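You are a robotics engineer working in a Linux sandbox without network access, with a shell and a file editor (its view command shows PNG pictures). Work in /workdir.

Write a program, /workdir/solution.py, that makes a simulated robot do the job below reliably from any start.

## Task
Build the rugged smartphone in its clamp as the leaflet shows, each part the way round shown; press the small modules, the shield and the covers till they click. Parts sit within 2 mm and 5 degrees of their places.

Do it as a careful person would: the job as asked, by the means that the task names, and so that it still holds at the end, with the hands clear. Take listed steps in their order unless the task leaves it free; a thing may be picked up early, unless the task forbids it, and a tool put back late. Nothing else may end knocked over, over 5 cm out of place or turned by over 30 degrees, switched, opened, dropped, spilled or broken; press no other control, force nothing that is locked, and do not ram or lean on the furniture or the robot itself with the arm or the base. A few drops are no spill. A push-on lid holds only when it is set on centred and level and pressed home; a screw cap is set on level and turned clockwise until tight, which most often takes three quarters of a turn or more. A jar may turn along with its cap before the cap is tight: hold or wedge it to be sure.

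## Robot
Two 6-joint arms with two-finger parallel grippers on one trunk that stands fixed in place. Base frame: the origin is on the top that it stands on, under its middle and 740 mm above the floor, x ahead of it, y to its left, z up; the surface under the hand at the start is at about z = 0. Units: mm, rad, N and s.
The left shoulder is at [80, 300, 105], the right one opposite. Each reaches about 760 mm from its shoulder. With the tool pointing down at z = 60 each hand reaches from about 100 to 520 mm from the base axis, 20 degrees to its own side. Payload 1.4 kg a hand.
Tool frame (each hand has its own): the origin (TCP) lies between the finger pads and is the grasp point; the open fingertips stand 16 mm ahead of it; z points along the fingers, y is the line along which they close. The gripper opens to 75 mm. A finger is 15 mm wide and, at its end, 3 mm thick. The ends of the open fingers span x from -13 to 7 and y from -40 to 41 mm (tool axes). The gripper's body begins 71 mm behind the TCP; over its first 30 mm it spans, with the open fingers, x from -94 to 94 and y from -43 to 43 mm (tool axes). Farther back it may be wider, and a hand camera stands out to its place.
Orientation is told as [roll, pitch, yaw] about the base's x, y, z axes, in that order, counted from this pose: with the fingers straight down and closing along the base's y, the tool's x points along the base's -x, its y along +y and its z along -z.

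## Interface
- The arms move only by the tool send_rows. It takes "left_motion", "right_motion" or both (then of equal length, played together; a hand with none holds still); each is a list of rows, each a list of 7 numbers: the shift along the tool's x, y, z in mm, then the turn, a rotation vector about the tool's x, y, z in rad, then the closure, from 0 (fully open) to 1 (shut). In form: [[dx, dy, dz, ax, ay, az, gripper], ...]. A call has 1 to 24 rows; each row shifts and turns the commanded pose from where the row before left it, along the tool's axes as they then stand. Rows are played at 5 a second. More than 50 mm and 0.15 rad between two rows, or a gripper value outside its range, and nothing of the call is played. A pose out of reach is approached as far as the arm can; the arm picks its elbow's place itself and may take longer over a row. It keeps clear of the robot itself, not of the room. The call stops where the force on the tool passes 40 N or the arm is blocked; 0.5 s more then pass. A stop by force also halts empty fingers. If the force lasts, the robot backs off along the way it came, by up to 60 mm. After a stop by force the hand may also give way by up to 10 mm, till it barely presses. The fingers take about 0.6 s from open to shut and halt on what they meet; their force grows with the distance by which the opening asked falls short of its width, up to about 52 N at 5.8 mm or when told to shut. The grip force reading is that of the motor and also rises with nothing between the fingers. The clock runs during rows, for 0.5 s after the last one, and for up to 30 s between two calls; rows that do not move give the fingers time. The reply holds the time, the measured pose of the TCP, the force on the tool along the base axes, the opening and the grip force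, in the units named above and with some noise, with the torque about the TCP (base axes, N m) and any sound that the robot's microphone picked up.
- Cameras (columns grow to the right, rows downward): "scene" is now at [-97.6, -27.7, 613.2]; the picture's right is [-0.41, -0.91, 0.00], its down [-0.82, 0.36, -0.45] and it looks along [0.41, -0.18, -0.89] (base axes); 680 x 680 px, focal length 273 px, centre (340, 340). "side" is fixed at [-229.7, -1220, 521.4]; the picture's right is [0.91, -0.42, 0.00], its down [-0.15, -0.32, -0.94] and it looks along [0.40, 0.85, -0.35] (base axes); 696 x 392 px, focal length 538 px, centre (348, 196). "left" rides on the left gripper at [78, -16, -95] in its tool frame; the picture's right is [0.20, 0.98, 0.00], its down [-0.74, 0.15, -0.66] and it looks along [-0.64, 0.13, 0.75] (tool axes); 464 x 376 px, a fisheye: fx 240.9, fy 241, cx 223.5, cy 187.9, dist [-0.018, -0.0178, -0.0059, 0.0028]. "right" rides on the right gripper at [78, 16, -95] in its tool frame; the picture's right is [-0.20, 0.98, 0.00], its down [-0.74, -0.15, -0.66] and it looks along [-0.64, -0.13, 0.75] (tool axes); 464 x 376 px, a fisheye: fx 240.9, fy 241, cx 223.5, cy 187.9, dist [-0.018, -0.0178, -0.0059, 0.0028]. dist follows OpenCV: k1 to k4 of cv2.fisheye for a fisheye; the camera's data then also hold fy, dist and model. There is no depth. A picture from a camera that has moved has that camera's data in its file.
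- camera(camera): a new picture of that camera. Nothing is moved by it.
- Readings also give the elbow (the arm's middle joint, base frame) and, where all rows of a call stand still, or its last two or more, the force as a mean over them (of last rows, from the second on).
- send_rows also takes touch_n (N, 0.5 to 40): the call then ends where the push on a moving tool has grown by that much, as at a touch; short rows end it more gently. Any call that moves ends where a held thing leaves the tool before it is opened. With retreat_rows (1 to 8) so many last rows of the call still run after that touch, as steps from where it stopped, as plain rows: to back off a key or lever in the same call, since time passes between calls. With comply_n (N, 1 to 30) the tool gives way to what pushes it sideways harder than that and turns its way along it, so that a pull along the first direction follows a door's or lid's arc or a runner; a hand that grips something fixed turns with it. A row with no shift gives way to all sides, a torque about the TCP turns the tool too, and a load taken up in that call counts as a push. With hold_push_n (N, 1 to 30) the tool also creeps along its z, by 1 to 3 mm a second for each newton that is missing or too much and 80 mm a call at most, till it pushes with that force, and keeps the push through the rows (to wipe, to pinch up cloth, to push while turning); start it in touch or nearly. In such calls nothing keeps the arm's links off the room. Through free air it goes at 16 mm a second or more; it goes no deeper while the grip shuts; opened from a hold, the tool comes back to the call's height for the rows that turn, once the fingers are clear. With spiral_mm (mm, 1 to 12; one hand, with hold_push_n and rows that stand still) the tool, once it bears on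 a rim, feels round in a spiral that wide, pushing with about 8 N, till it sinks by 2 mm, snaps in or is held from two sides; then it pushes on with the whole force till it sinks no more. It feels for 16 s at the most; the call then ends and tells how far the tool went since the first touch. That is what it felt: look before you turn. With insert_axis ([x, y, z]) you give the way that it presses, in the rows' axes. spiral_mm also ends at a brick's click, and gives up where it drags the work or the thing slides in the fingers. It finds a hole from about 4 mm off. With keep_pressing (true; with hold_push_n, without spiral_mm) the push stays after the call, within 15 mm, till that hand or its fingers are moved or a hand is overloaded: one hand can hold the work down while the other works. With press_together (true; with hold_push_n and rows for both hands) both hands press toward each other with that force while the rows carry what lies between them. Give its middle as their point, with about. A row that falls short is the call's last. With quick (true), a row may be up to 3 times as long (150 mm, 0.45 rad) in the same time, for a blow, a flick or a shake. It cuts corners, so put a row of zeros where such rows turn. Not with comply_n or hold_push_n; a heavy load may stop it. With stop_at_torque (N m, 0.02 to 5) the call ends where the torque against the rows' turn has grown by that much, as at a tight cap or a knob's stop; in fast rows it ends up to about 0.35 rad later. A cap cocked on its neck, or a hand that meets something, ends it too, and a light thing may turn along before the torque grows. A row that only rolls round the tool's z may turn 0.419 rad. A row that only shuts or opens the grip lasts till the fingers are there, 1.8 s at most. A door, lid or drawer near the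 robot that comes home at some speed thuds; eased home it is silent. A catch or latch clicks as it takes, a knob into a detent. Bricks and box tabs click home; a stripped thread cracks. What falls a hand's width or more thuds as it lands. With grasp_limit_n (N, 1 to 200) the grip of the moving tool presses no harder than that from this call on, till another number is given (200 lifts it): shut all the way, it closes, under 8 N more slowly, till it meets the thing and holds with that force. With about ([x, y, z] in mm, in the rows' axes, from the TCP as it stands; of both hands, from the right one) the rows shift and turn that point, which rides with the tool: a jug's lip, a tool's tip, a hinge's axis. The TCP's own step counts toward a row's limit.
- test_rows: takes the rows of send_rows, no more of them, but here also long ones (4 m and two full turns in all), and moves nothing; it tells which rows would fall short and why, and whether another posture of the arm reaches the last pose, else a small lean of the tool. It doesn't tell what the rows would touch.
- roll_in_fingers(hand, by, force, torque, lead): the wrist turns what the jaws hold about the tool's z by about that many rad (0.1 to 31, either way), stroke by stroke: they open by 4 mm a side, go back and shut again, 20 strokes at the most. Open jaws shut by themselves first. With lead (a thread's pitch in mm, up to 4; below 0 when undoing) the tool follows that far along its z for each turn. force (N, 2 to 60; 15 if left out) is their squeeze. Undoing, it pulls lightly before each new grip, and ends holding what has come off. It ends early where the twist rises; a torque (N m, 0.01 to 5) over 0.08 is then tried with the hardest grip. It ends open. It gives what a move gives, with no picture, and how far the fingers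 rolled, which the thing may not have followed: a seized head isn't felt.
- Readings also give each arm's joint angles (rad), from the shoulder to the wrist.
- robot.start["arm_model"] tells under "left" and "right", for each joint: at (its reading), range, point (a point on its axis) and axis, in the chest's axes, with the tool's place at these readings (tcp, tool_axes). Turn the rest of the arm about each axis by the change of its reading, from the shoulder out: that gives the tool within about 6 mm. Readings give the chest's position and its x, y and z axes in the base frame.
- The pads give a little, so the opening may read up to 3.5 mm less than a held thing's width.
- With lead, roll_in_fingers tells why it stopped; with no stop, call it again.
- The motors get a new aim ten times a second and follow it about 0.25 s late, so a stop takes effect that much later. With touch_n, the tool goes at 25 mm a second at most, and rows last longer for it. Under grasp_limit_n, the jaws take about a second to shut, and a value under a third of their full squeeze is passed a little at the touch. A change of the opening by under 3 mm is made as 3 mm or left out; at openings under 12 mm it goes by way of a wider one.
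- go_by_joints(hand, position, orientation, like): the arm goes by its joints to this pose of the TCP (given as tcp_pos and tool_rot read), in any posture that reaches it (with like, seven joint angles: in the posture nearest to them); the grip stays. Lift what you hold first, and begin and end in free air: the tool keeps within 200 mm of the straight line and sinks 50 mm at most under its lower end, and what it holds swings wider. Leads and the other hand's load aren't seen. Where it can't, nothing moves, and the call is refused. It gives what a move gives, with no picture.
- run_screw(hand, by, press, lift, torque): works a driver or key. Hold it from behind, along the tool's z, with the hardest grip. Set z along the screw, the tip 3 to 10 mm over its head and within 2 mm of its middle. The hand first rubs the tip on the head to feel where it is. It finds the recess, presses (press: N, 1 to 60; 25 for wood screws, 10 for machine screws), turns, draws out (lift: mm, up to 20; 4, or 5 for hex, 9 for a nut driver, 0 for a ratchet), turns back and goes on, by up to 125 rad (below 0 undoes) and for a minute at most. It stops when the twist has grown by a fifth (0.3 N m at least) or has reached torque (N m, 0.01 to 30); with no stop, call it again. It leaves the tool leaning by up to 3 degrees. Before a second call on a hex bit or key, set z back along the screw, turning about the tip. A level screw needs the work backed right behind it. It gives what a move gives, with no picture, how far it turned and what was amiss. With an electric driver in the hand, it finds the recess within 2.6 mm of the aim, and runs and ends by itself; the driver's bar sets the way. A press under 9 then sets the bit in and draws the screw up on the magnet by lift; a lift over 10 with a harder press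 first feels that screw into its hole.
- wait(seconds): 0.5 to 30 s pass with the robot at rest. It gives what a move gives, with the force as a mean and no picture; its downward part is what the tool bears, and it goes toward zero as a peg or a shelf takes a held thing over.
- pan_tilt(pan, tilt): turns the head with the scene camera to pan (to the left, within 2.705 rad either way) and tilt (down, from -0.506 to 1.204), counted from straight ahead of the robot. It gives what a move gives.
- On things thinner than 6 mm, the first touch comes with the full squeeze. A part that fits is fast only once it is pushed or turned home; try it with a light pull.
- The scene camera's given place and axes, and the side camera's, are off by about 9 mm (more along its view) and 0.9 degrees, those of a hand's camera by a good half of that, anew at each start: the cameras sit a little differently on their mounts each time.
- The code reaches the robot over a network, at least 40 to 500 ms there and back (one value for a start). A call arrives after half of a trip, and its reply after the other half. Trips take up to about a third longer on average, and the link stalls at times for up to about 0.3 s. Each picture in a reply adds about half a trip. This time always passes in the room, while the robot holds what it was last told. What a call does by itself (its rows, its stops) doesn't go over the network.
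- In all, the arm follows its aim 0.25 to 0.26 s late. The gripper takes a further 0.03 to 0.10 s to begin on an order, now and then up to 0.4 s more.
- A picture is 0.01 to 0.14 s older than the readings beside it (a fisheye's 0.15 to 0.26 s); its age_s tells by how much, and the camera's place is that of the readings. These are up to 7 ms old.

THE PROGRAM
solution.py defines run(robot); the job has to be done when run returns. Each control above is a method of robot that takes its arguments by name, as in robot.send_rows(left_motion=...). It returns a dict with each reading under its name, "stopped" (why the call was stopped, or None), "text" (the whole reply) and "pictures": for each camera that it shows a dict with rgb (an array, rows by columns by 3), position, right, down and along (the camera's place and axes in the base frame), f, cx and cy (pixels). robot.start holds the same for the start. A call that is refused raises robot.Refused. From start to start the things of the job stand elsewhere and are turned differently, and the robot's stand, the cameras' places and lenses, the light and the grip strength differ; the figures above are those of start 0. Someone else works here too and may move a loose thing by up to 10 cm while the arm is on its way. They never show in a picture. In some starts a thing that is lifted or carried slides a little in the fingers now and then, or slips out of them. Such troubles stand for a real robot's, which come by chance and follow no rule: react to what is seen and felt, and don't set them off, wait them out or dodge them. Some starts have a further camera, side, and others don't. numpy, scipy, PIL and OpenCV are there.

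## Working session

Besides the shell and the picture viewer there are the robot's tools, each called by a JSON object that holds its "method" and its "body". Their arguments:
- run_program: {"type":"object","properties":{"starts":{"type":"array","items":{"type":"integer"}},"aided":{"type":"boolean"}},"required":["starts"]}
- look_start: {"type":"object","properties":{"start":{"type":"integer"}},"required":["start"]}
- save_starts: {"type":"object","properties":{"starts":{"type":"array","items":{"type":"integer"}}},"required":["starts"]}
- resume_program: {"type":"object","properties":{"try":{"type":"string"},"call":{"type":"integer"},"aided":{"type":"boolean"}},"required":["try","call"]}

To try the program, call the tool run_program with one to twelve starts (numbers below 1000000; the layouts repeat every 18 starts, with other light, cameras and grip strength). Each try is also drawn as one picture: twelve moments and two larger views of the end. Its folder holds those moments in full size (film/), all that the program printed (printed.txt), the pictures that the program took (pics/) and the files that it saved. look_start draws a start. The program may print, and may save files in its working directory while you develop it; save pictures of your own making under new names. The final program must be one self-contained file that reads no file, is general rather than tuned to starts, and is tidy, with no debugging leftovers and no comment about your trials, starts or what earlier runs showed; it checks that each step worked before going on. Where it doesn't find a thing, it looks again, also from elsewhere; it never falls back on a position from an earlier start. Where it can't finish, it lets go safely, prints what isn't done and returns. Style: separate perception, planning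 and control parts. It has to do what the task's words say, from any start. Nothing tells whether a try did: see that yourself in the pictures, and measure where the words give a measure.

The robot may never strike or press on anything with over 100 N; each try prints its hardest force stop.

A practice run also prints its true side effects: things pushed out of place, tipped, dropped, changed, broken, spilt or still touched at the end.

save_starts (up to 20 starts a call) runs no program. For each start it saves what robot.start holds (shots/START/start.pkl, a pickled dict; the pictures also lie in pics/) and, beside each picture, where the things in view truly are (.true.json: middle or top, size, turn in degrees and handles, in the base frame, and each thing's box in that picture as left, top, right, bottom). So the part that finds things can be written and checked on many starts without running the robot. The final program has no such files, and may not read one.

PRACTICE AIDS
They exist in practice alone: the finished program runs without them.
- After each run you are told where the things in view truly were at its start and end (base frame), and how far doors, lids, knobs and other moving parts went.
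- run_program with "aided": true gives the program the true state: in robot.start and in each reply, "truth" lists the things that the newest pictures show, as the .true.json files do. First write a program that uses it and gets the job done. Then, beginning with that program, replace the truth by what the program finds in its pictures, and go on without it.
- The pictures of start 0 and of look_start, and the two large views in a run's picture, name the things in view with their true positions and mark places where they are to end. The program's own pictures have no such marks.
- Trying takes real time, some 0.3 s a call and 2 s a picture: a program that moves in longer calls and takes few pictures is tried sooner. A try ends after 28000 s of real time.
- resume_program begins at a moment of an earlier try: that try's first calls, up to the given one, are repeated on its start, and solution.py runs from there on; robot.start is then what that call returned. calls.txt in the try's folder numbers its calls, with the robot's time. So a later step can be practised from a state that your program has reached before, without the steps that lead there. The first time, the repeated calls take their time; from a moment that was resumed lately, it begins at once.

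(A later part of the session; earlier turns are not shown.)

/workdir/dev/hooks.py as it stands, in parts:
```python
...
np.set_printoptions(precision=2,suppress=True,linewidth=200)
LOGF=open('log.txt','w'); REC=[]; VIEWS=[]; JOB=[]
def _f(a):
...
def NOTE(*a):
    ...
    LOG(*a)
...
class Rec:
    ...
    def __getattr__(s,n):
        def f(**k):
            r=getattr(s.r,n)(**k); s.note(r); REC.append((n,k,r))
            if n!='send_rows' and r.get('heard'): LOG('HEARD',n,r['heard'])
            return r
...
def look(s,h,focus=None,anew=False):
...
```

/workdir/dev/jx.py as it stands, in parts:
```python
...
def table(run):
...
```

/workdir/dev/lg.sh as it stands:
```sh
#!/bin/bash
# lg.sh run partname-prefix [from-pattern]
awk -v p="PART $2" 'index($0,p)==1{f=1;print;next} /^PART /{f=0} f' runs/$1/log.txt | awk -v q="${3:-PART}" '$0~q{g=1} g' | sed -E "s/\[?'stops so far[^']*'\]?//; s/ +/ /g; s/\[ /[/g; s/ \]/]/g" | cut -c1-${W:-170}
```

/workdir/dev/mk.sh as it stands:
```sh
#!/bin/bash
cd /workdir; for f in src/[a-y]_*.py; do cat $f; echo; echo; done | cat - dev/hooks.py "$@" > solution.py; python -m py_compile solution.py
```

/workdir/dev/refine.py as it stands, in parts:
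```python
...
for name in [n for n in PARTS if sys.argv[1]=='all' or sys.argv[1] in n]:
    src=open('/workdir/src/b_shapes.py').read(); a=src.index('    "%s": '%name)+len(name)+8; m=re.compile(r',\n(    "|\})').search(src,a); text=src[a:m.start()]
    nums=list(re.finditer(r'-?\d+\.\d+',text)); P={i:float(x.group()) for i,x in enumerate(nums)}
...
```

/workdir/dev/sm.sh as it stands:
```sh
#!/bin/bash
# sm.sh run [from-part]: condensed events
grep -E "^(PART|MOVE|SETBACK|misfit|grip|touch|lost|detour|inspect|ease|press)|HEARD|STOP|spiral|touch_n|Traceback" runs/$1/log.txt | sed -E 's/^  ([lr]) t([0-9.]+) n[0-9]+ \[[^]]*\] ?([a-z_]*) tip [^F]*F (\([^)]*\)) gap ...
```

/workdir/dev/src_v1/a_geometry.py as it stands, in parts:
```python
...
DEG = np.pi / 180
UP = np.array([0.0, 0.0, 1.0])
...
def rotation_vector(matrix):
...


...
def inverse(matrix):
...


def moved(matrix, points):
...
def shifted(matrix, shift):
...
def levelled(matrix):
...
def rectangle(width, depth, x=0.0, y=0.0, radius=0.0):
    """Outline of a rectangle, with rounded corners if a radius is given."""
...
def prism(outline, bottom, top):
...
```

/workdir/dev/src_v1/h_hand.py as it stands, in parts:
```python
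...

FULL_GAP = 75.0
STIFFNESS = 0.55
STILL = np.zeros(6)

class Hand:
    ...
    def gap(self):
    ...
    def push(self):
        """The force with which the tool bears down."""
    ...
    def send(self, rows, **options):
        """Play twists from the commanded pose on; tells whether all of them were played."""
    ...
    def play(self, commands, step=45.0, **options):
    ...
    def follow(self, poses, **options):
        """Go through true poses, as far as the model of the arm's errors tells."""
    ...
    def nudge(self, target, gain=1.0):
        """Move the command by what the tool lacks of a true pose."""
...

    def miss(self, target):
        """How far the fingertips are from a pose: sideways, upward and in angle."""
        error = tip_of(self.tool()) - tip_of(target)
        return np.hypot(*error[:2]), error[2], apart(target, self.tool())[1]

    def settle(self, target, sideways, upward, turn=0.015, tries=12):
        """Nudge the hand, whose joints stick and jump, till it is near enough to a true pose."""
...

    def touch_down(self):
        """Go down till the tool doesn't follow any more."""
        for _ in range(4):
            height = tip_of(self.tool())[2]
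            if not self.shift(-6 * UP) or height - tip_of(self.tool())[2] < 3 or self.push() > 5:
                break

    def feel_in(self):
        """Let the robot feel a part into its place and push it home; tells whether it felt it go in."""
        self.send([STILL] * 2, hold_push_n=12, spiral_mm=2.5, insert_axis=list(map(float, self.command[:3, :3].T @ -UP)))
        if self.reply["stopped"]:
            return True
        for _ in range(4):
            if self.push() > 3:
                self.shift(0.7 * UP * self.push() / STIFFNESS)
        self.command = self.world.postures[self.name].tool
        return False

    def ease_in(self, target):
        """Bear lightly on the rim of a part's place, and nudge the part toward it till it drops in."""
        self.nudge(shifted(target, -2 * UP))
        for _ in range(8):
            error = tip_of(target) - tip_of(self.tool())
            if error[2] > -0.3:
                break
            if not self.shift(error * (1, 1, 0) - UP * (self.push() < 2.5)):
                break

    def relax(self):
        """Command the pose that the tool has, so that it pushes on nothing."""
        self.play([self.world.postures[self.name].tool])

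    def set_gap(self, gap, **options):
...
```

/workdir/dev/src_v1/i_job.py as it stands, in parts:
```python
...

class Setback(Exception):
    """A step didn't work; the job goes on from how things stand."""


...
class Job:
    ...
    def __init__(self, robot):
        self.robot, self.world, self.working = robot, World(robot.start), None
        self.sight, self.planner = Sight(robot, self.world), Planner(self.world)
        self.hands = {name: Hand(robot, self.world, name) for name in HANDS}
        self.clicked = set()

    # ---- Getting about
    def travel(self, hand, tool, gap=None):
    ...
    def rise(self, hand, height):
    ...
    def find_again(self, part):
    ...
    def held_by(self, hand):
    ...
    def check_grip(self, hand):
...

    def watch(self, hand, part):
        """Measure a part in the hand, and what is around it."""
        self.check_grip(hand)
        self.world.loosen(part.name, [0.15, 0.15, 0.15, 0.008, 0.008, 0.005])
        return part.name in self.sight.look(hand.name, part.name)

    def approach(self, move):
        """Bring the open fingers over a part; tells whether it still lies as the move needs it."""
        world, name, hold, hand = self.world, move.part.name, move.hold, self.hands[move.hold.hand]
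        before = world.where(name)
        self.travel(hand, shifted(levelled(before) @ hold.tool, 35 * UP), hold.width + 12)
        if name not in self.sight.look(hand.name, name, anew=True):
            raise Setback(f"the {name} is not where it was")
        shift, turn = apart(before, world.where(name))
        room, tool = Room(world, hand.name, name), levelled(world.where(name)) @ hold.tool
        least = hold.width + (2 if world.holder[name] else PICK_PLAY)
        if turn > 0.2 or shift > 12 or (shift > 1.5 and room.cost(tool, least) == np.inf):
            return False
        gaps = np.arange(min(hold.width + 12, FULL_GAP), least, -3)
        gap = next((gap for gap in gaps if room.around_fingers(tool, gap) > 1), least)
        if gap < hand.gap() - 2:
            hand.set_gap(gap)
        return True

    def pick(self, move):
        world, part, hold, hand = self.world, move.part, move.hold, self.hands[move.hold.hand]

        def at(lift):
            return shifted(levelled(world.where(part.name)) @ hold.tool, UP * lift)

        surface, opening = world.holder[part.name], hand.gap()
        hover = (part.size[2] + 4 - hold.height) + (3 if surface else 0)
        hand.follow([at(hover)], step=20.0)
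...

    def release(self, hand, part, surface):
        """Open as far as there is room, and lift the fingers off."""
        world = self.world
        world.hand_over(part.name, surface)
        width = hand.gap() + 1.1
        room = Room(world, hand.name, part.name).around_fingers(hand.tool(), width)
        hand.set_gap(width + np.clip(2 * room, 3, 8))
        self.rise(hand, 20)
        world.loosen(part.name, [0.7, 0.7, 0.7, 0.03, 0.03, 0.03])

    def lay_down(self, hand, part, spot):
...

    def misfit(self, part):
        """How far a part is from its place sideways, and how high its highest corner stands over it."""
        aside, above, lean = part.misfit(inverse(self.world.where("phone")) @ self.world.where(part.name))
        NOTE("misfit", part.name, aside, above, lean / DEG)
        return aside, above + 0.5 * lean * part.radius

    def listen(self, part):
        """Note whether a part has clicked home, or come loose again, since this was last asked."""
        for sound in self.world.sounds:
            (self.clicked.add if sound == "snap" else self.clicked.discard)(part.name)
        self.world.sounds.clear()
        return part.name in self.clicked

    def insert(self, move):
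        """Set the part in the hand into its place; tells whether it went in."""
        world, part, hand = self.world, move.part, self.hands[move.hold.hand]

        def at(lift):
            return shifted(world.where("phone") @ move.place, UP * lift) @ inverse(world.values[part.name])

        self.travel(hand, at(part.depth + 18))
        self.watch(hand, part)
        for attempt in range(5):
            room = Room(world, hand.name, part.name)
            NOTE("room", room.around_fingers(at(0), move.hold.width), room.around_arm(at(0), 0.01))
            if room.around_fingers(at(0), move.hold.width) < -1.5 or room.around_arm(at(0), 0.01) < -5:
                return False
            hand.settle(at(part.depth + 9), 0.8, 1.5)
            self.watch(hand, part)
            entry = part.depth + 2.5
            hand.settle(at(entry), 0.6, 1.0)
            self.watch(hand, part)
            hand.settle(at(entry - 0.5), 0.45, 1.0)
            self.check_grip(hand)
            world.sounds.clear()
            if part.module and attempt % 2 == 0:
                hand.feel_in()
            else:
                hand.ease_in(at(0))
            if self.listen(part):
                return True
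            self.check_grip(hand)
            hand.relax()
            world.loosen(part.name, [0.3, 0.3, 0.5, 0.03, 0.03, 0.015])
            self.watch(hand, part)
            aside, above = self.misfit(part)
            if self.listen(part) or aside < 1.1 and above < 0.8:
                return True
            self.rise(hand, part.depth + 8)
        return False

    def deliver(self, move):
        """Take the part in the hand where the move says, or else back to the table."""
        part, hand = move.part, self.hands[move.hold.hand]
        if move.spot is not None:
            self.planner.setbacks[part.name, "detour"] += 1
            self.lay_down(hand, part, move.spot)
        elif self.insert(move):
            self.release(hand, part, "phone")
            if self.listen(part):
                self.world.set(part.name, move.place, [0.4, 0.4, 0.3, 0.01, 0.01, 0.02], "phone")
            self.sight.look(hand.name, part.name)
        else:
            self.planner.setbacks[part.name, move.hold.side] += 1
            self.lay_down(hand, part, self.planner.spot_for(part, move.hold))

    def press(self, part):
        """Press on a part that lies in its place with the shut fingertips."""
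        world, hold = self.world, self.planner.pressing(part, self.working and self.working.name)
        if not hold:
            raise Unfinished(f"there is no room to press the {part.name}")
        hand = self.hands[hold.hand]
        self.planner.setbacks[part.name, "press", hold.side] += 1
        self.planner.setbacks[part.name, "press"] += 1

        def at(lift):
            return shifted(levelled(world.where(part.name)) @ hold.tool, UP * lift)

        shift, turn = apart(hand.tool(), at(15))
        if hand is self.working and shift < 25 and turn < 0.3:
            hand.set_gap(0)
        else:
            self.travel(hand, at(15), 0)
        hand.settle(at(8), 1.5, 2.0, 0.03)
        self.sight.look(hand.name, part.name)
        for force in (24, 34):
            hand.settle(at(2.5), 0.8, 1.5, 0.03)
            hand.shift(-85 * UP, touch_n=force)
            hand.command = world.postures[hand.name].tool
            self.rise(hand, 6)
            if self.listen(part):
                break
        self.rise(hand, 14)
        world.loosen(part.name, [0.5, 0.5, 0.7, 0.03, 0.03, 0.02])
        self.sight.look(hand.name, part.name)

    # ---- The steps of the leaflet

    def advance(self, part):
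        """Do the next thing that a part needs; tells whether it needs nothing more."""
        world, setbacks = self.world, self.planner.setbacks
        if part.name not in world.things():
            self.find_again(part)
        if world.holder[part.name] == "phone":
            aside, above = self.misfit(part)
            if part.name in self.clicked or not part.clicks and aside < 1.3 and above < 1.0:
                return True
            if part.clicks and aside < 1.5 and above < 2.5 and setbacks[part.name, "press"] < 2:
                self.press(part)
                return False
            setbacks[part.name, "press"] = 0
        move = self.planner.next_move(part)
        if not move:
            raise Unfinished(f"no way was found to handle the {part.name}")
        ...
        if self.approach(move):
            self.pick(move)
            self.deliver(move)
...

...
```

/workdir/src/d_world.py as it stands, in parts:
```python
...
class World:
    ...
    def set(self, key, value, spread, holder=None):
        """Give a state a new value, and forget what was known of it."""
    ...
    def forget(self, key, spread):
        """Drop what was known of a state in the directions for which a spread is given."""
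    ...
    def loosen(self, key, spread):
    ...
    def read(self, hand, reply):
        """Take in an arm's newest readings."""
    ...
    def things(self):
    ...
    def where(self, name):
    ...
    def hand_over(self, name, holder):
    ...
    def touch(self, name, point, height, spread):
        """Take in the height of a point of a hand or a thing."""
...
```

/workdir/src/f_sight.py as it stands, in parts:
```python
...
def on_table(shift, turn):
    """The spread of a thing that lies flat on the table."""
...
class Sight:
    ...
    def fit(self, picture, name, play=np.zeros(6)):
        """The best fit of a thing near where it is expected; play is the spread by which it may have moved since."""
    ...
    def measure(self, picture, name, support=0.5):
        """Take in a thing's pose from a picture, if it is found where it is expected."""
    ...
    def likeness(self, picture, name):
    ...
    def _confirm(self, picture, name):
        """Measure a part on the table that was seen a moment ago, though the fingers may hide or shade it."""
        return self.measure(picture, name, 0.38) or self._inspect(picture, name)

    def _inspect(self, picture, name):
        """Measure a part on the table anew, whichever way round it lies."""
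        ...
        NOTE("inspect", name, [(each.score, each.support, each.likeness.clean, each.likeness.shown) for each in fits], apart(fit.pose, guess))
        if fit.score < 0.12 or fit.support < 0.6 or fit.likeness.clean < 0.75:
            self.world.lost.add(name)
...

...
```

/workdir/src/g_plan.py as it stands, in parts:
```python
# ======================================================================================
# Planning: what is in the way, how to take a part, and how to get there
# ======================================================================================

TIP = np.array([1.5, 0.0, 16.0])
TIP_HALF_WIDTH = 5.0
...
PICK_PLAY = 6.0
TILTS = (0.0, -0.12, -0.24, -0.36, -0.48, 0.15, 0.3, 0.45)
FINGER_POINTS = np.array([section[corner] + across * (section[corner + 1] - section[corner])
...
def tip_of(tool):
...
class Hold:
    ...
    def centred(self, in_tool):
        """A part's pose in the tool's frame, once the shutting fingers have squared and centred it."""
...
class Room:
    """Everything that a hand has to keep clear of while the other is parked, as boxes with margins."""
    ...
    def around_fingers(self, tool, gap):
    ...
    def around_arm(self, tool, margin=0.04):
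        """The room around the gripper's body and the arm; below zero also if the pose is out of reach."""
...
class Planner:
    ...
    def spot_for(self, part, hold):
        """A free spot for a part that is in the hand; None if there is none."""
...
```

View /workdir/dev/v/z0.png

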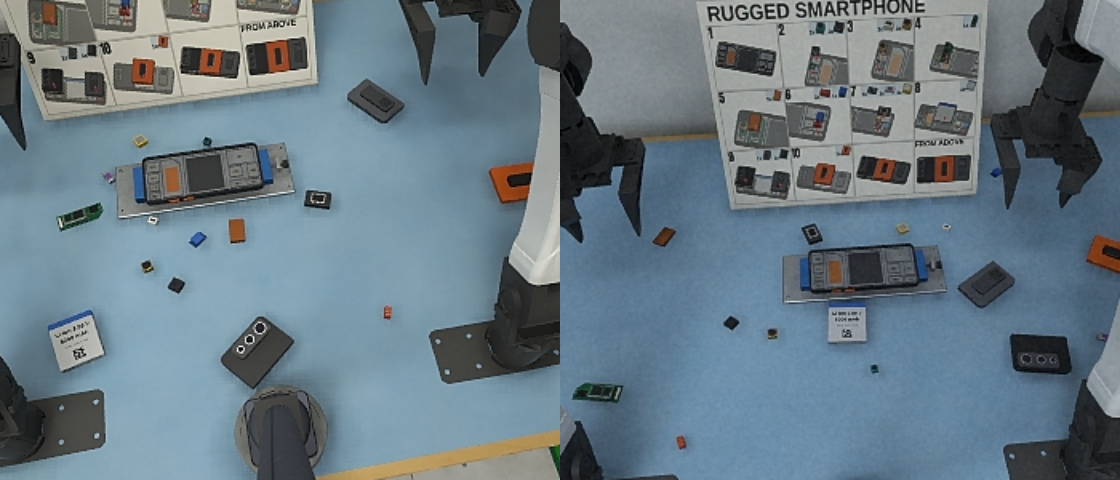

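```bash
cd /workdir && python - <<'E'
def sub(f,a,b,n=1):
    s=open(f).read(); assert s.count(a)>=1,(f,a); assert n!=1 or s.count(a)==1,(f,a,s.count(a)); open(f,'w').write(s.replace(a,b))
def between(f,a,b,new):
    s=open(f).read(); i=s.index(a); j=s.index(b,i); open(f,'w').write(s[:i]+new+s[j:])
f='src/g_plan.py'
sub(f,"-0.36, -0.48, 0.15","-0.36, -0.48, -0.62, 0.15")
f='src/h_hand.py'
between(f,'    def miss(','    def touch_down','''    def settle(self, target, sideways, upward, radius=25.0, tries=12):
        """Nudge the hand, whose joints stick and jump, till what lies within a radius of its tips is near enough."""
        for attempt in range(tries):
            tool = self.tool()
            shift, turn = tip_of(tool) - tip_of(target), radius * rotation_vector(tool[:3, :3] @ target[:3, :3].T)
            if max(np.hypot(*shift[:2]), 1.6 * abs(turn[2])) <= sideways and max(abs(shift[2]), np.hypot(*turn[:2])) <= upward:
                return True
            if not self.nudge(target, max(0.8 ** attempt, 0.6)):
                break
        return False

''')
between(f,'    def feel_in(','    def relax','''    def feel_in(self):
        """Let the robot feel a part into its place, and take the push off again."""
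        self.send([STILL] * 2, hold_push_n=12, spiral_mm=2.5, insert_axis=list(map(float, self.command[:3, :3].T @ -UP)))
        if not self.reply["stopped"]:
            for _ in range(4):
                if self.push() > 3:
                    self.shift(0.7 * UP * self.push() / STIFFNESS)
            self.command = self.world.postures[self.name].tool

    def bear_down(self, force):
        """Push harder and harder, till something snaps or the force is reached, and come back."""
        start, heard = self.command, len(self.world.sounds)
        for _ in range(10):
            lack = force - self.push()
            if lack <= 0 or not self.shift(-UP * np.clip(0.7 * lack / STIFFNESS, 4, 14), step=8.0) or self.world.sounds[heard:]:
                break
        self.play([start], 20.0)

''')
f='src/i_job.py'
sub(f,'''        self.clicked = set()
''','''        self.clicked, self.hold = set(), None
''')
between(f,'    def watch(','    def approach','''    def watch(self, hand, part, shift=0.0, turn=0.0):
        """Measure what is around a part in the hand, and the part itself if it may have slid and swung by so much."""
        self.check_grip(hand)
        self.world.loosen(part.name, self.world.play(part.name, shift, turn))
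        return part.name in self.sight.look(hand.name, part.name, anew=shift > 0)

    def keep_in_sight(self, hand, part, anew=False):
        if part.name not in self.sight.look(hand.name, part.name, anew):
            raise Setback(f"the {part.name} is not where it was")

''')
sub(f,'''        if name not in self.sight.look(hand.name, name, anew=True):
            raise Setback(f"the {name} is not where it was")
''','''        self.keep_in_sight(hand, move.part, anew=True)
''')
between(f,'    def pick(','    def release','''    def feel_table(self, hand):
        """Learn how high the open fingertips truly are by touching the table with them."""
        start = hand.command
        hand.shift(-UP * (tip_of(hand.tool())[2] + 7))
        corners = TIP + prism(rectangle(2 * TIP_HALF_WIDTH, hand.gap()), 0, 0)
        heights, sunk = moved(hand.tool(), corners)[:, 2], -0.1 * max(hand.push(), 0)
        NOTE("touch", heights.min() - sunk)
        if abs(heights.min() - sunk) < 2.5:
            self.world.touch(hand.name, corners[heights < heights.min() + 0.3].mean(0), sunk, 0.35)
        hand.play([start])

    def grip(self, hand, part, hold):
        """Shut the fingers on a part; tells whether they hold it as meant."""
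        world = self.world
        hand.set_gap(0, grasp_limit_n=part.squeeze)
        if abs(hand.gap() - hold.width + PAD_GIVE) > 2.2:
            return False
        world.hand_over(part.name, hand.name)
        world.values[part.name] = hold.centred(world.values[part.name])
        world.forget(part.name, (world.play(part.name, 1, 1) == 0) * np.repeat((0.3, 0.012), 3))
        world.loosen(part.name, world.play(part.name, 1, 0) * (0.6, 0.6, 0, 0, 0, 0))
        self.watch(hand, part, 0.15, 0.01)
        tip = tip_of(inverse(world.values[part.name])) - tip_of(hold.tool)
        NOTE("grip", part.name, tip, hand.gap() - hold.width)
        return np.hypot(*tip[:2]) < 2.5 and -1.1 < tip[2] < min(part.size[2] - hold.height - 1.8, 2.0)

    def pick(self, move):
        world, part, hold, hand = self.world, move.part, move.hold, self.hands[move.hold.hand]

        def at(lift):
            return shifted(levelled(world.where(part.name)) @ hold.tool, UP * lift)

        surface, opening, self.hold = world.holder[part.name], hand.gap(), hold
        hover = (part.size[2] + 4 - hold.height) + (3 if surface else 0)
        hand.follow([at(hover)], step=20.0)
        self.keep_in_sight(hand, part)
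        hand.settle(at(hover), 1.0, 2.0)
        hand.settle(at(0), 1.2, 1.5, tries=4)
        self.keep_in_sight(hand, part)
        if not surface and opening > part.size["xy".index(hold.side[1])] + 5:
            self.feel_table(hand)
        for _ in range(3):
            hand.settle(at(0), min(1.0, (opening - hold.width) / 3), 0.5)
            if self.grip(hand, part, hold):
                self.rise(hand, 20)
                self.watch(hand, part, 0.2, 0.015)
                return
            world.hand_over(part.name, surface)
            hand.set_gap(opening)
            world.loosen(part.name, on_table(0.7, 0.03))
            self.keep_in_sight(hand, part)
        self.rise(hand, 25)
        world.loosen(part.name, on_table(3, 0.2))
        self.planner.setbacks[part.name, hold.side] += 1
        raise Setback(f"no good grip on the {part.name}")

''')
sub(f,"width = hand.gap() + 1.1","width = hand.gap() + PAD_GIVE")
sub('src/h_hand.py',"FULL_GAP = 75.0\n","FULL_GAP = 75.0\nPAD_GIVE = 1.1\n")
between(f,'    def insert(','    def deliver','''    def insert(self, move):
        """Set the part in the hand into its place and press it there; tells whether it went in."""
        world, part, hand = self.world, move.part, self.hands[move.hold.hand]

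        def at(lift):
            return shifted(world.where("phone") @ move.place, UP * lift) @ inverse(world.values[part.name])

        self.travel(hand, at(part.depth + 18))
        self.watch(hand, part)
        radius, pressed = max(part.radius, 20), 0
        for _ in range(5):
            room = Room(world, hand.name, part.name)
            NOTE("room", room.around_fingers(at(0), move.hold.width), room.around_arm(at(0), 0.01))
            if room.around_fingers(at(0), move.hold.width) < -1.5 or room.around_arm(at(0), 0.01) < -5:
                return False
            hand.settle(at(part.depth + 9), 1.0, 2.0)
            self.watch(hand, part)
            hand.settle(at(part.depth + 3), 0.8, 1.2)
            self.watch(hand, part)
            hand.settle(at(part.depth + 2.5), 0.55, 1.0, radius)
            self.check_grip(hand)
            world.sounds.clear()
            hand.feel_in()
            if self.listen(part):
                return True
            self.watch(hand, part, 0.3, 0.02)
            if self.lies_in_place(part):
                if not part.clicks:
                    return True
                hand.bear_down(PRESS_FORCE)
                pressed += 1
                if self.listen(part) or pressed == 2:
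                    return True
            self.rise(hand, part.depth + 8)
            self.watch(hand, part, 0.3, 0.02)
        return False

''')
between(f,'    def misfit(','    def listen','''    def lies_in_place(self, part):
        """Whether a part lies in its place as the pictures tell; one that has not clicked yet stands a little higher."""
        aside, above, lean = part.misfit(inverse(self.world.where("phone")) @ self.world.where(part.name))
        NOTE("misfit", part.name, aside, above, lean / DEG)
        return aside < 1.4 and above + 0.5 * lean * part.radius < (2.2 if part.clicks else 1.3)

''')
between(f,'''        for force in (24, 34):''','''        world.loosen(part.name, [0.5, 0.5, 0.7''','''        hand.settle(at(2.5), 0.8, 1.5)
        hand.bear_down(PRESS_FORCE)
        self.listen(part)
        self.rise(hand, 18)
''')
sub(f,"hand.settle(at(8), 1.5, 2.0, 0.03)","hand.settle(at(8), 1.5, 2.0)")
sub(f,'''        world.loosen(part.name, [0.5, 0.5, 0.7, 0.03, 0.03, 0.02])
        self.sight.look(hand.name, part.name)
''','''        world.loosen(part.name, [0.5, 0.5, 0.7, 0.03, 0.03, 0.02])
        self.sight.look(hand.name, part.name)

    def unload(self):
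        """Lay a part that a hand still holds on a free spot of the table."""
        part = self.working and self.held_by(self.working)
        if part:
            self.lay_down(self.working, part, self.planner.spot_for(part, self.hold))
''')
sub(f,'''            self.lay_down(hand, part, self.planner.spot_for(part, move.hold))

    def press''','''            self.unload()

    def press''')
between(f,'''        if part.name not in world.things():
            self.find_again''','''        move = self.planner.next_move''','''        self.unload()
        if part.name not in world.things():
            self.find_again(part)
        if world.holder[part.name] == "phone":
            in_place = self.lies_in_place(part)
            if part.name in self.clicked or in_place and not part.clicks:
                return True
            if in_place and setbacks[part.name, "press"] < 2:
                self.press(part)
                return False
            setbacks[part.name, "press"] = 0
''')
sub(f,'''class Setback(Exception):''','''PRESS_FORCE = 31.0


class Setback(Exception):''')
sub(f,'''# ======================================================================================


PRESS''','''# ======================================================================================

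PRESS''')
f='dev/hooks.py'
sub(f,"            r=getattr(s.r,n)(**k)","            if len(REC)>CAP: raise RuntimeError('call cap')\n            r=getattr(s.r,n)(**k)")
sub(f,"LOGF=open","CAP=1400; LOGF=open")
E
grep -n "miss(\|ease_in\|\.module" src/*.py; dev/mk.sh; OMP_NUM_THREADS=1 python dev/t7.py 16; cat dev/fake.py | head -70
```

```text
src/b_shapes.py:92:        self.clicks, self.module = kind != "loose", kind == "module"
src/b_shapes.py:141:        if part.module:
16 [374. -48.] l-1   ?     r-1   l-1   l-1   l-1   l>r0  r-6   r2    r0    r0    r0    r-1   r0    r0     3s
# kinematic stand-in: checks that the code runs
import sys,os; os.makedirs('/tmp/fk',exist_ok=True); os.chdir('/tmp/fk'); exec(open('/workdir/solution.py').read())
import json
class Fake:
    class Refused(Exception): pass
    def __init__(s,n):
        s.start=pickle.load(open(f'/workdir/shots/{n}/start.pkl','rb')); s.start['truth']=json.load(open(f'/workdir/shots/{n}/pics/000_scene.true.json'))['things']; s.T={h:read_pose(s.start,h) for h in HANDS}; s.l=dict(s.start); s.ch={h:Chain(s.start,h) for h in HANDS}
    def send_rows(s,**k):
        from scipy.spatial.transform import Rotation as R
        s.l=dict(s.l,stopped=None,text='')
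        for h in HANDS:
            for r in k.get(h+'_motion',[]):
                assert np.linalg.norm(r[:3])<=50 and np.linalg.norm(r[3:6])<=.15; s.T[h]=s.T[h]@from_twist(np.array(r[:6])); s.l[h+'_finger_gap']=75*(1-r[6])
                if s.ch[h].margin(s.ch[h].solve(s.T[h]))<0: print('LIMIT',h,s.ch[h].solve(s.T[h]))
            s.l[h+'_tcp_pos']=s.T[h][:3,3]; s.l[h+'_tool_rot']=R.from_matrix(s.T[h][:3,:3]@DOWN).as_euler('xyz')
        return s.l
    def camera(s,camera): d=dict(s.start['pictures'][camera]); d['rgb']=d['rgb'] if camera=='scene' else d['rgb']*0+np.uint8(TABLE); return dict(pictures={camera:d})
t=time.time(); run(Fake(int(sys.argv[1]))); print(time.time()-t,len(REC))
```

```bash
cd /workdir && cat > dev/ed.py <<'E'
def sub(f,a,b,n=1):
    s=open(f).read(); assert s.count(a)>=1,(f,a); assert n!=1 or s.count(a)==1,(f,a,s.count(a)); open(f,'w').write(s.replace(a,b))
def between(f,a,b,new):
    s=open(f).read(); i=s.index(a); j=s.index(b,i); open(f,'w').write(s[:i]+new+s[j:])
A,B,C,D,E,F,G,H,I=['/workdir/src/'+n+'.py' for n in 'a_geometry b_shapes c_vision d_world e_find f_sight g_plan h_hand i_job'.split()]
E
python - <<'E'
exec(open('/workdir/dev/ed.py').read())
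sub(F,'''        return self.measure(picture, name, 0.38) or self._inspect(picture, name)
''','''        if self.measure(picture, name, 0.38):
            return True
        shaded = self.fit(picture, name).surprise <= 40 and self.likeness(picture, name).filled > 0.8
        return shaded or self._inspect(picture, name)
''')
sub(F,"if fit.score < 0.12 or fit.support < 0.6 or fit.likeness.clean < 0.75:","if fit.score < 0.12 or fit.support < 0.5 or fit.likeness.clean < 0.75:")
sub(I,'''            self.lay_down(self.working, part, self.planner.spot_for(part, self.hold))
''','''            spot = self.planner.spot_for(part, self.hold)
            self.lay_down(self.working, part, self.taken_from if spot is None else spot)
''')
sub(I,"self.clicked, self.hold = set(), None","self.clicked, self.hold, self.taken_from = set(), None, None")
sub(I,'''        hover = (part''','''        if not surface:
            self.taken_from = levelled(world.where(part.name))
        hover = (part''')
E
dev/mk.sh; OMP_NUM_THREADS=1 python dev/fake.py 0 | tail -4
```

```text
Stopped: the phone could not be made out from near by. Not done: large black camera, small teal camera, white earpiece, gold camera, green main board, copper shield, red headphone jack, blue charging module, loudspeaker, silver buzzer, yellow card reader, silver battery, black camera cover, grey speaker cover, orange battery door
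calls 22 pics 8 cpu 2
2.324746608734131 22
```

{"method": "run_program", "body": {"starts": [3,9,11,16], "aided": true}}

```text
start 3: the program ran to its end; ended at 1127 s after 685 calls; force stops 0; side effects: none; picture: runs/016_start3/film.png
truly, at the start (base frame, mm): green main board middle [514.0, 317.0, 4.0], turned 96.0 degrees; silver battery middle [192.0, 316.0, 5.0], turned 25.0 degrees; large black camera middle [171.0, 51.0, 4.0], turned -134.0 degrees; gold camera middle [279.0, 176.0, 4.0], turned 75.0 degrees; small teal camera middle [347.0, 210.0, 4.0], turned -114.0 degrees; white earpiece middle [443.0, -44.0, 4.0], turned -134.0 degrees; loudspeaker middle [487.0, -295.0, 4.0], turned -160.0 degrees; blue charging module middle [465.0, 123.0, 4.0], turned 169.0 degrees; yellow card reader middle [452.0, -7.0, 3.0], turned -104.0 degrees; silver buzzer middle [465.0, -89.0, 3.0], turned 179.0 degrees; red headphone jack middle [293.0, 306.0, 4.0], turned 41.0 degrees; black camera cover middle [311.0, -327.0, 7.0], turned 62.0 degrees; grey speaker cover middle [192.0, -179.0, 7.0], turned -36.0 degrees; orange battery door middle [381.0, -176.0, 7.0], turned -24.0 degrees; copper shield middle [363.0, 266.0, 3.0], turned -39.0 degrees; leaflet middle [615.0, 31.0, 133.0], turned -89.0 degrees
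truly, at the end (base frame, mm): green main board middle [375.0, 93.0, 22.0], turned -90.0 degrees; silver battery middle [192.0, 316.0, 5.0], turned 24.0 degrees; large black camera middle [398.0, 118.0, 23.0], turned 90.0 degrees; gold camera middle [378.0, 118.0, 23.0], turned 0.0 degrees; small teal camera middle [362.0, 118.0, 23.0], turned 180.0 degrees; white earpiece middle [348.0, 118.0, 22.0], turned -91.0 degrees; loudspeaker middle [395.0, -6.0, 22.0], turned 90.0 degrees; blue charging module middle [368.0, -20.0, 22.0], turned 90.0 degrees; yellow card reader middle [370.0, 4.0, 21.0], turned 180.0 degrees; silver buzzer middle [349.0, 3.0, 21.0], turned -90.0 degrees; red headphone jack middle [348.0, -19.0, 22.0], turned -90.0 degrees; black camera cover middle [311.0, -327.0, 7.0], turned 62.0 degrees; grey speaker cover middle [192.0, -179.0, 7.0], turned -36.0 degrees; orange battery door middle [381.0, -176.0, 7.0], turned -24.0 degrees; copper shield middle [368.0, 93.0, 24.0], turned -90.0 degrees
Setback: no good grip on the silver battery.
Setback: the way is blocked.
Setback: the way is blocked.
Setback: the way is blocked.
Setback: the way is blocked.
Setback: the way is blocked.
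Setback: the way is blocked.
Setback: the way is blocked.
Setback: the way is blocked.
Setback: the way is blocked.
Setback: the way is blocked.
Setback: the way is blocked.
Setback: the way is blocked.
Setback: the way is blocked.
Stopped: the silver battery would not go into its place. Not done: silver battery, black camera cover, grey speaker cover, orange battery door
Traceback (most recent call last):
  File "solution.py", line 2040, in run
    try: _run(Rec(robot))
         ~~~~^^^^^^^^^^^^
  File "solution.py", line 1996, in run
    job.finish()
    ~~~~~~~~~~^^
  File "solution.py", line 1986, in finish
    self.park(self.working)
    ~~~~~~~~~^^^^^^^^^^^^^^
  File "solution.py", line 1655, in park
    self.travel(hand, parked(hand.name))
    ~~~~~~~~~~~^^^^^^^^^^^^^^^^^^^^^^^^^
  File "solution.py", line 1651, in travel
    raise Setback("the way is blocked")
<run_path>.Setback: the way is blocked

calls 686 pics 158 cpu 183

start 9: the program ran to its end; ended at 780 s after 397 calls; force stops 0; side effects: none; picture: runs/016_start9/film.png
truly, at the start (base frame, mm): green main board middle [273.0, -204.0, 4.0], turned -143.0 degrees; silver battery middle [272.0, 16.0, 5.0], turned -117.0 degrees; large black camera middle [478.0, 150.0, 4.0], turned 180.0 degrees; gold camera middle [308.0, 123.0, 4.0], turned -123.0 degrees; small teal camera middle [431.0, -78.0, 4.0], turned -68.0 degrees; white earpiece middle [223.0, -88.0, 4.0], turned 72.0 degrees; loudspeaker middle [306.0, -103.0, 4.0], turned -152.0 degrees; blue charging module middle [404.0, -249.0, 4.0], turned 56.0 degrees; yellow card reader middle [208.0, -255.0, 3.0], turned -4.0 degrees; silver buzzer middle [136.0, 78.0, 3.0], turned 27.0 degrees; red headphone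 jack middle [396.0, -321.0, 4.0], turned 147.0 degrees; black camera cover middle [561.0, -353.0, 7.0], turned 0.0 degrees; grey speaker cover middle [268.0, -393.0, 7.0], turned -85.0 degrees; orange battery door middle [238.0, -521.0, 7.0], turned -83.0 degrees; copper shield middle [361.0, 71.0, 3.0], turned -139.0 degrees; leaflet middle [609.0, -32.0, 133.0], turned -91.0 degrees
truly, at the end (base frame, mm): green main board middle [382.0, -54.0, 24.0], turned -89.0 degrees; silver battery middle [272.0, 16.0, 5.0], turned -117.0 degrees; large black camera middle [398.0, -32.0, 23.0], turned -90.0 degrees; gold camera middle [378.0, -32.0, 23.0], turned -90.0 degrees; loudspeaker middle [306.0, -103.0, 4.0], turned -152.0 degrees; blue charging module middle [404.0, -249.0, 4.0], turned 56.0 degrees; yellow card reader middle [208.0, -255.0, 3.0], turned -4.0 degrees; silver buzzer middle [136.0, 78.0, 3.0], turned 27.0 degrees; red headphone jack middle [396.0, -321.0, 4.0], turned 147.0 degrees; black camera cover middle [561.0, -353.0, 7.0], turned 0.0 degrees; grey speaker cover middle [268.0, -393.0, 7.0], turned -85.0 degrees; orange battery door middle [238.0, -521.0, 7.0], turned -83.0 degrees; copper shield middle [361.0, 71.0, 3.0], turned -139.0 degrees
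Setback: the green main board slipped out of the fingers.
Stopped: the green main board was not found. Not done: green main board, copper shield, red headphone jack, blue charging module, loudspeaker, silver buzzer, yellow card reader, silver battery, black camera cover, grey speaker cover, orange battery door
calls 398 pics 124 cpu 102

start 11: the program ran to its end; ended at 1340 s after 793 calls; force stops 1, the hardest at 43 N; side effects: rp motor is still touched; picture: runs/016_start11/film.png
truly, at the start (base frame, mm): green main board middle [345.0, 225.0, 4.0], turned -167.0 degrees; silver battery middle [160.0, 230.0, 5.0], turned -76.0 degrees; large black camera middle [214.0, 103.0, 4.0], turned 54.0 degrees; gold camera middle [249.0, 139.0, 4.0], turned -163.0 degrees; small teal camera middle [443.0, 39.0, 4.0], turned 55.0 degrees; white earpiece middle [318.0, 126.0, 4.0], turned -122.0 degrees; loudspeaker middle [312.0, -103.0, 4.0], turned 71.0 degrees; blue charging module middle [279.0, 69.0, 4.0], turned -140.0 degrees; yellow card reader middle [462.0, 136.0, 3.0], turned -151.0 degrees; silver buzzer middle [404.0, 184.0, 3.0], turned 30.0 degrees; red headphone jack middle [128.0, -157.0, 4.0], turned -17.0 degrees; black camera cover middle [107.0, 14.0, 7.0], turned -139.0 degrees; grey speaker cover middle [475.0, -224.0, 7.0], turned 126.0 degrees; orange battery door middle [289.0, -394.0, 7.0], turned -1.0 degrees; copper shield middle [283.0, 15.0, 3.0], turned -94.0 degrees; leaflet middle [622.0, 66.0, 133.0], turned -90.0 degrees
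truly, at the end (base frame, mm): green main board middle [375.0, 93.0, 22.0], turned -90.0 degrees; silver battery middle [160.0, 230.0, 5.0], turned -76.0 degrees; large black camera middle [398.0, 118.0, 23.0], turned -90.0 degrees; gold camera middle [378.0, 118.0, 23.0], turned -90.0 degrees; small teal camera middle [362.0, 118.0, 23.0], turned 90.0 degrees; white earpiece middle [347.0, 118.0, 22.0], turned 90.0 degrees; loudspeaker middle [395.0, -6.0, 22.0], turned 90.0 degrees; blue charging module middle [368.0, -20.0, 22.0], turned -90.0 degrees; yellow card reader middle [462.0, 136.0, 3.0], turned -151.0 degrees; silver buzzer middle [295.0, -416.0, 99.0], turned -31.0 degrees; red headphone jack middle [348.0, -19.0, 22.0], turned 90.0 degrees; black camera cover middle [107.0, 14.0, 7.0], turned -139.0 degrees; grey speaker cover middle [475.0, -224.0, 7.0], turned 126.0 degrees; orange battery door middle [289.0, -394.0, 7.0], turned -1.0 degrees; copper shield middle [368.0, 93.0, 24.0], turned -90.0 degrees
Setback: no good grip on the white earpiece.
Setback: the silver buzzer is not where it was.
Setback: the silver buzzer is not where it was.
Stopped: the silver buzzer was not found. Not done: silver buzzer, yellow card reader, silver battery, black camera cover, grey speaker cover, orange battery door
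calls 794 pics 191 cpu 211

start 16: the program ran to its end; ended at 437 s after 182 calls; force stops 0; side effects: rp macro is still touched; picture: runs/016_start16/film.png
truly, at the start (base frame, mm): green main board middle [212.0, 320.0, 4.0], turned -9.0 degrees; silver battery middle [288.0, -19.0, 5.0], turned -94.0 degrees; large black camera middle [303.0, 148.0, 4.0], turned 142.0 degrees; gold camera middle [280.0, 88.0, 4.0], turned -90.0 degrees; white earpiece middle [456.0, -195.0, 4.0], turned -122.0 degrees; loudspeaker middle [462.0, 26.0, 4.0], turned 19.0 degrees; blue charging module middle [579.0, -309.0, 4.0], turned 35.0 degrees; yellow card reader middle [461.0, -123.0, 3.0], turned 111.0 degrees; silver buzzer middle [232.0, -383.0, 3.0], turned 69.0 degrees; red headphone jack middle [133.0, 201.0, 4.0], turned 21.0 degrees; black camera cover middle [214.0, -283.0, 7.0], turned -9.0 degrees; grey speaker cover middle [337.0, -236.0, 7.0], turned -146.0 degrees; orange battery door middle [372.0, -450.0, 7.0], turned 148.0 degrees; copper shield middle [478.0, 265.0, 3.0], turned 63.0 degrees; leaflet middle [624.0, -50.0, 133.0], turned -90.0 degrees
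truly, at the end (base frame, mm): green main board middle [212.0, 320.0, 4.0], turned -9.0 degrees; silver battery middle [288.0, -19.0, 5.0], turned -94.0 degrees; large black camera middle [398.0, 18.0, 23.0], turned 0.0 degrees; gold camera middle [280.0, 88.0, 4.0], turned -90.0 degrees; small teal camera middle [282.0, 438.0, 108.0], turned 122.0 degrees; white earpiece middle [456.0, -195.0, 4.0], turned -122.0 degrees; loudspeaker middle [462.0, 26.0, 4.0], turned 19.0 degrees; blue charging module middle [579.0, -309.0, 4.0], turned 35.0 degrees; yellow card reader middle [461.0, -123.0, 3.0], turned 111.0 degrees; silver buzzer middle [232.0, -383.0, 3.0], turned 69.0 degrees; red headphone jack middle [133.0, 201.0, 4.0], turned 21.0 degrees; black camera cover middle [214.0, -283.0, 7.0], turned -9.0 degrees; grey speaker cover middle [337.0, -236.0, 7.0], turned -146.0 degrees; orange battery door middle [372.0, -450.0, 7.0], turned 148.0 degrees; copper shield middle [478.0, 265.0, 3.0], turned 63.0 degrees
Setback: the small teal camera is not where it was.
Stopped: the small teal camera was not found. Not done: small teal camera, white earpiece, gold camera, green main board, copper shield, red headphone jack, blue charging module, loudspeaker, silver buzzer, yellow card reader, silver battery, black camera cover, grey speaker cover, orange battery door
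calls 183 pics 58 cpu 45
```

```bash
cd /workdir; ls runs | tail -5; W=120 dev/sm.sh 016_start3 | head -90
```

```text
015_start3
016_start11
016_start16
016_start3
016_start9
PART large black camera
MOVE large black camera (left x 1) 0.00 place
insp ((0.38 0.78 1.00 1.00)) (0.26 0.00)
touch 2.30
grip [0.16 -0.04 0.73] -1.10
   l 173.2 spiral_mm (1.50 -0.60 -0.50) STOP it sank and bears again, or is held from two sides; the comm HEARD snap
mf 0.20 -0.01 0.06 TRUE [398, 118] yaw 90 tilt 0 z [18, 27]
PART small teal camera
MOVE small teal camera (left x 1) 0.00 place
insp ((0.44 0.80 1.00 1.00)) (0.78 0.13)
touch -0.47
grip [0.16 -1.01 0.37] -1.00
   l 242 spiral_mm (-1.80 1.90 9.30)
mf 0.23 1.11 0.76 TRUE [363, 118] yaw 180 tilt 1 z [19, 28]
   l 244.8  (1.30 -0.10 12.30)  HEARD snap
mf 0.08 -0.00 0.13 TRUE [362, 118] yaw 180 tilt 0 z [18, 27]
PART white earpiece
detour 0.06 1.36
MOVE white earpiece (right x 1) 0.00 spot
insp ((0.60 0.78 1.00 1.00)) (1.14 0.02)
touch 0.14
grip [-0.19 0.62 1.11] -1.10
MOVE white earpiece (left x 3) 0.00 place
insp ((0.60 0.79 1.00 1.00)) (1.59 0.02)
touch 0.62
grip [-0.21 -0.57 2.06] -1.10
grip [-0.2 0.95 -0.72] -1.10
   l 380.2 spiral_mm (1.90 -0.90 11.60)
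mf 0.24 0.70 0.67 TRUE [347, 118] yaw -91 tilt 1 z [19, 26]
   l 383.9  (1.30 0.00 19.10)  HEARD snap
mf 0.29 -0.01 0.05 TRUE [348, 118] yaw -91 tilt 0 z [18, 25]
PART gold camera
MOVE gold camera (left x 1) 0.00 place
insp ((0.21 0.76 1.00 1.00)) (0.41 0.00)
touch 0.37
grip [0.17 -0.3 -0.09] -1.00
   l 430.2 spiral_mm (-0.40 0.00 -1.30) STOP it sank and bears again, or is held from two sides; the comm HEARD snap
mf 0.25 -0.05 0.27 TRUE [378, 118] yaw 0 tilt 0 z [18, 27]
PART green main board
MOVE green main board (left y 0) 0.00 place
insp ((0.51 0.78 1.00 1.00) (0.18 0.47 0.96 1.00)) (1.04 0.01)
grip [0.29 -0.31 -1.05] -1.00
   l 509.6 spiral_mm (0.80 -0.50 10.90)
mf 0.48 0.94 2.48 TRUE [375, 93] yaw -89 tilt 3 z [18, 27]
   l 545.3 spiral_mm (-3.50 0.60 9.40)
mf 2.80 1.48 2.86 TRUE [377, 93] yaw -91 tilt 3 z [18, 28]
   l 582.7 spiral_mm (-5.70 1.50 8.20)
mf 1.64 1.16 0.33 TRUE [377, 93] yaw -90 tilt 1 z [19, 27]
   l 631.2 spiral_mm (3.10 -1.90 10.30)
mf 1.55 2.87 1.34 TRUE [377, 92] yaw -90 tilt 2 z [20, 29]
   l 666.4 spiral_mm (-2.50 -0.70 10.40)
mf 0.89 0.39 1.42 TRUE [375, 93] yaw -89 tilt 1 z [18, 26]
mf 0.54 0.20 0.81 TRUE [375, 93] yaw -90 tilt 0 z [18, 25]
PART copper shield
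MOVE copper shield (left x 1) 0.00 place
insp ((0.55 0.80 0.98 1.00)) (0.77 0.00)
insp ((0.16 0.68 0.78 1.00)) (2.32 0.01)
touch 0.45
grip [0.34 -0.61 0.62] -1.30
   l 740.5 spiral_mm (1.20 1.00 10.60)
mf 0.59 -0.38 2.00 TRUE [368, 92] yaw -90 tilt 1 z [22, 28]
   l 744.4  (3.00 0.70 17.00)  HEARD snap
mf 0.28 -0.00 0.25 TRUE [368, 93] yaw -90 tilt 0 z [21, 27]
PART red headphone jack
MOVE red headphone jack (left y 0) -0.12 place
insp ((0.60 0.75 0.99 1.00)) (0.31 0.00)
touch 0.89
grip [1.14 -0.29 0.99] -1.10
   l 807.3 spiral_mm (-3.60 2.80 9.50)
mf 0.88 0.42 0.69 TRUE [348, -19] yaw -90 tilt 1 z [19, 26]
   l 810.9  (-0.80 -0.70 18.70)  HEARD snap
mf 0.22 0.09 0.05 TRUE [348, -19] yaw -90 tilt 0 z [18, 25]
PART blue charging module
MOVE blue charging module (left y 0) -0.12 place
insp ((0.62 0.75 1.00 1.00)) (0.59 0.00)
grip [-0.91 -0.16 -1.19] -0.90
grip [-1.07 -0.25 0.6] -0.90
   l 859.1 spiral_mm (0.10 0.30 -0.20) STOP it sank and bears again, or is held from two sides; the comm HEARD snap
mf 0.42 0.17 0.10 TRUE [368, -20] yaw 90 tilt 0 z [18, 25]
PART loudspeaker
MOVE loudspeaker (right x 1) -0.12 place
insp ((0.49 0.79 0.96 1.00)) (1.85 0.01)
lost silver buzzer TRUE [465, -89] yaw 179 tilt 0 z [0, 7]
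touch -0.47
grip [-0.14 0.23 -0.29] -0.90
   r 927.8 spiral_mm (0.00 0.80 -0.20) STOP it sank and bears again, or is held from two sides; the comm HEARD snap
mf 0.19 0.01 0.37 TRUE [395, -6] yaw 90 tilt 0 z [18, 26]
PART silver buzzer
MOVE silver buzzer (right x 3) 0.00 place
insp ((0.35 0.61 1.00 1.00)) (0.41 0.01)
```

```bash
cd /workdir && W=150 dev/lg.sh 016_start3 "silver battery" | grep -v "^ fit" | head -48
```

```text
PART silver battery
direct 0.02
MOVE silver battery (left x 1) 0.00 place
 l t1056.3 n24 [-144.83 301.31 -12.47] tip [186.03 315.94 29.81] F (0.50 0.50 0.60) gap 66.60 
look left silver battery #620
inspect silver battery ((0.52 0.77 0.97 1.00) (0.31 0.60 0.94 1.00)) (1.45 0.02)
 l t1058.3 n2 [-0.57 0.59 26.57] tip [185.8 314.99 3.55] F (-0.20 -1.00 0.70) gap 66.60 
look left silver battery #622
 l t1061.2 n1 [-5.07 0.98 -9.41] tip [185.85 315.31 3.31] F (-0.40 0.40 -0.10) gap 66.60 REACH
 l t1062.2 n1 [-4.84 1.19 -1.26] tip [185.23 315.43 3.03] F (0.60 0.20 1.80) gap 66.60 REACH
look left silver battery #625
 l t1065.1 n1 [-0.11 0.35 9.93] tip [185.37 315.45 0.37] F (-0.50 0.90 11.60) gap 66.60 
touch 1.40
 l t1066.0 n1 [0.11 -0.35 -9.93] tip [184.35 315.08 0.07] F (-0.30 0.20 -0.30) gap 66.60 
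 l t1066.9 n1 [-4.42 -0.05 -4.49] tip [183.13 314.58 0.51] F (-0.20 -0.20 -0.50) gap 66.60 REACH
 l t1068.4 n1 [0. 0. 0.] tip [184.3 315.62 1.09] F (0.90 -0.20 -0.20) gap 53.50 
look left silver battery #630
 taken [0. 0. 0. 0. 0. 0.] [0. 0. 0. 0. 0. 0.]
grip silver battery [0.03 -3.81 -3.41] -0.50
 l t1071.3 n1 [0. 0. 0.] tip [184.43 315.66 1.14] F (0.00 0.00 0.20) gap 66.60 
look left silver battery #632
 l t1073.9 n1 [-3.93 0.1 -3.3] tip [184.48 315.62 1.21] F (0.50 -0.20 -0.40) gap 66.60 REACH
 l t1075.6 n1 [0. 0. 0.] tip [184.4 315.76 1.19] F (-0.30 -0.40 0.20) gap 53.50 
look left silver battery #635
 taken [0. 0. 0. 0. 0. 0.] [0. 0. 0. 0. 0. 0.]
grip silver battery [0.01 -3.89 -3.23] -0.50
 l t1078.3 n1 [0. 0. 0.] tip [184.39 315.75 1.2] F (0.40 -0.20 -0.10) gap 66.60 
look left silver battery #637
 l t1080.8 n1 [-4.03 0.11 -3.18] tip [184.42 315.73 1.24] F (-0.50 0.30 -0.20) gap 66.60 REACH
 l t1082.3 n1 [0. 0. 0.] tip [184.35 315.68 1.22] F (0.30 0.70 0.40) gap 53.50 
look left silver battery #640
 taken [0. 0. 0. 0. 0. 0.] [0. 0. 0. 0. 0. 0.]
grip silver battery [0.08 -3.78 -3.14] -0.50
 l t1085.0 n1 [0. 0. 0.] tip [184.29 315.66 1.23] F (0.30 -0.40 0.30) gap 66.60 
look left silver battery #642
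 l t1087.6 n2 [0.91 0.13 -24.62] tip [184.3 315.65 1.24] F (0.60 0.00 0.50) gap 66.60 REACH
SETBACK no good grip on the silver battery
direct 0.82
MOVE silver battery (left x 1) 0.00 place
 l t1088.6 n6 [-2.98 -0.21 -37.88] tip [184.3 315.65 1.24] F (-0.20 0.20 -0.30) gap 66.60 REACH
 l t1089.5 n6 [-2.98 -0.21 -37.88] tip [184.3 315.65 1.24] F (0.10 0.10 0.30) gap 66.60 REACH
 l t1090.4 n6 [-2.98 -0.21 -37.88] tip [184.3 315.65 1.24] F (0.30 0.00 0.10) gap 66.60 REACH
SETBACK the way is blocked
direct 0.82
MOVE silver battery (left x 1) 0.00 place
 l t1091.4 n6 [-2.98 -0.21 -37.88] tip [184.3 315.65 1.24] F (0.50 0.30 -0.30) gap 66.60 REACH
 l t1092.3 n6 [-2.98 -0.21 -37.88] tip [184.3 315.65 1.24] F (-0.80 0.10 0.00) gap 66.60 REACH
 l t1093.2 n6 [-2.98 -0.21 -37.88] tip [184.3 315.65 1.24] F (0.80 0.30 0.50) gap 66.60 REACH
```

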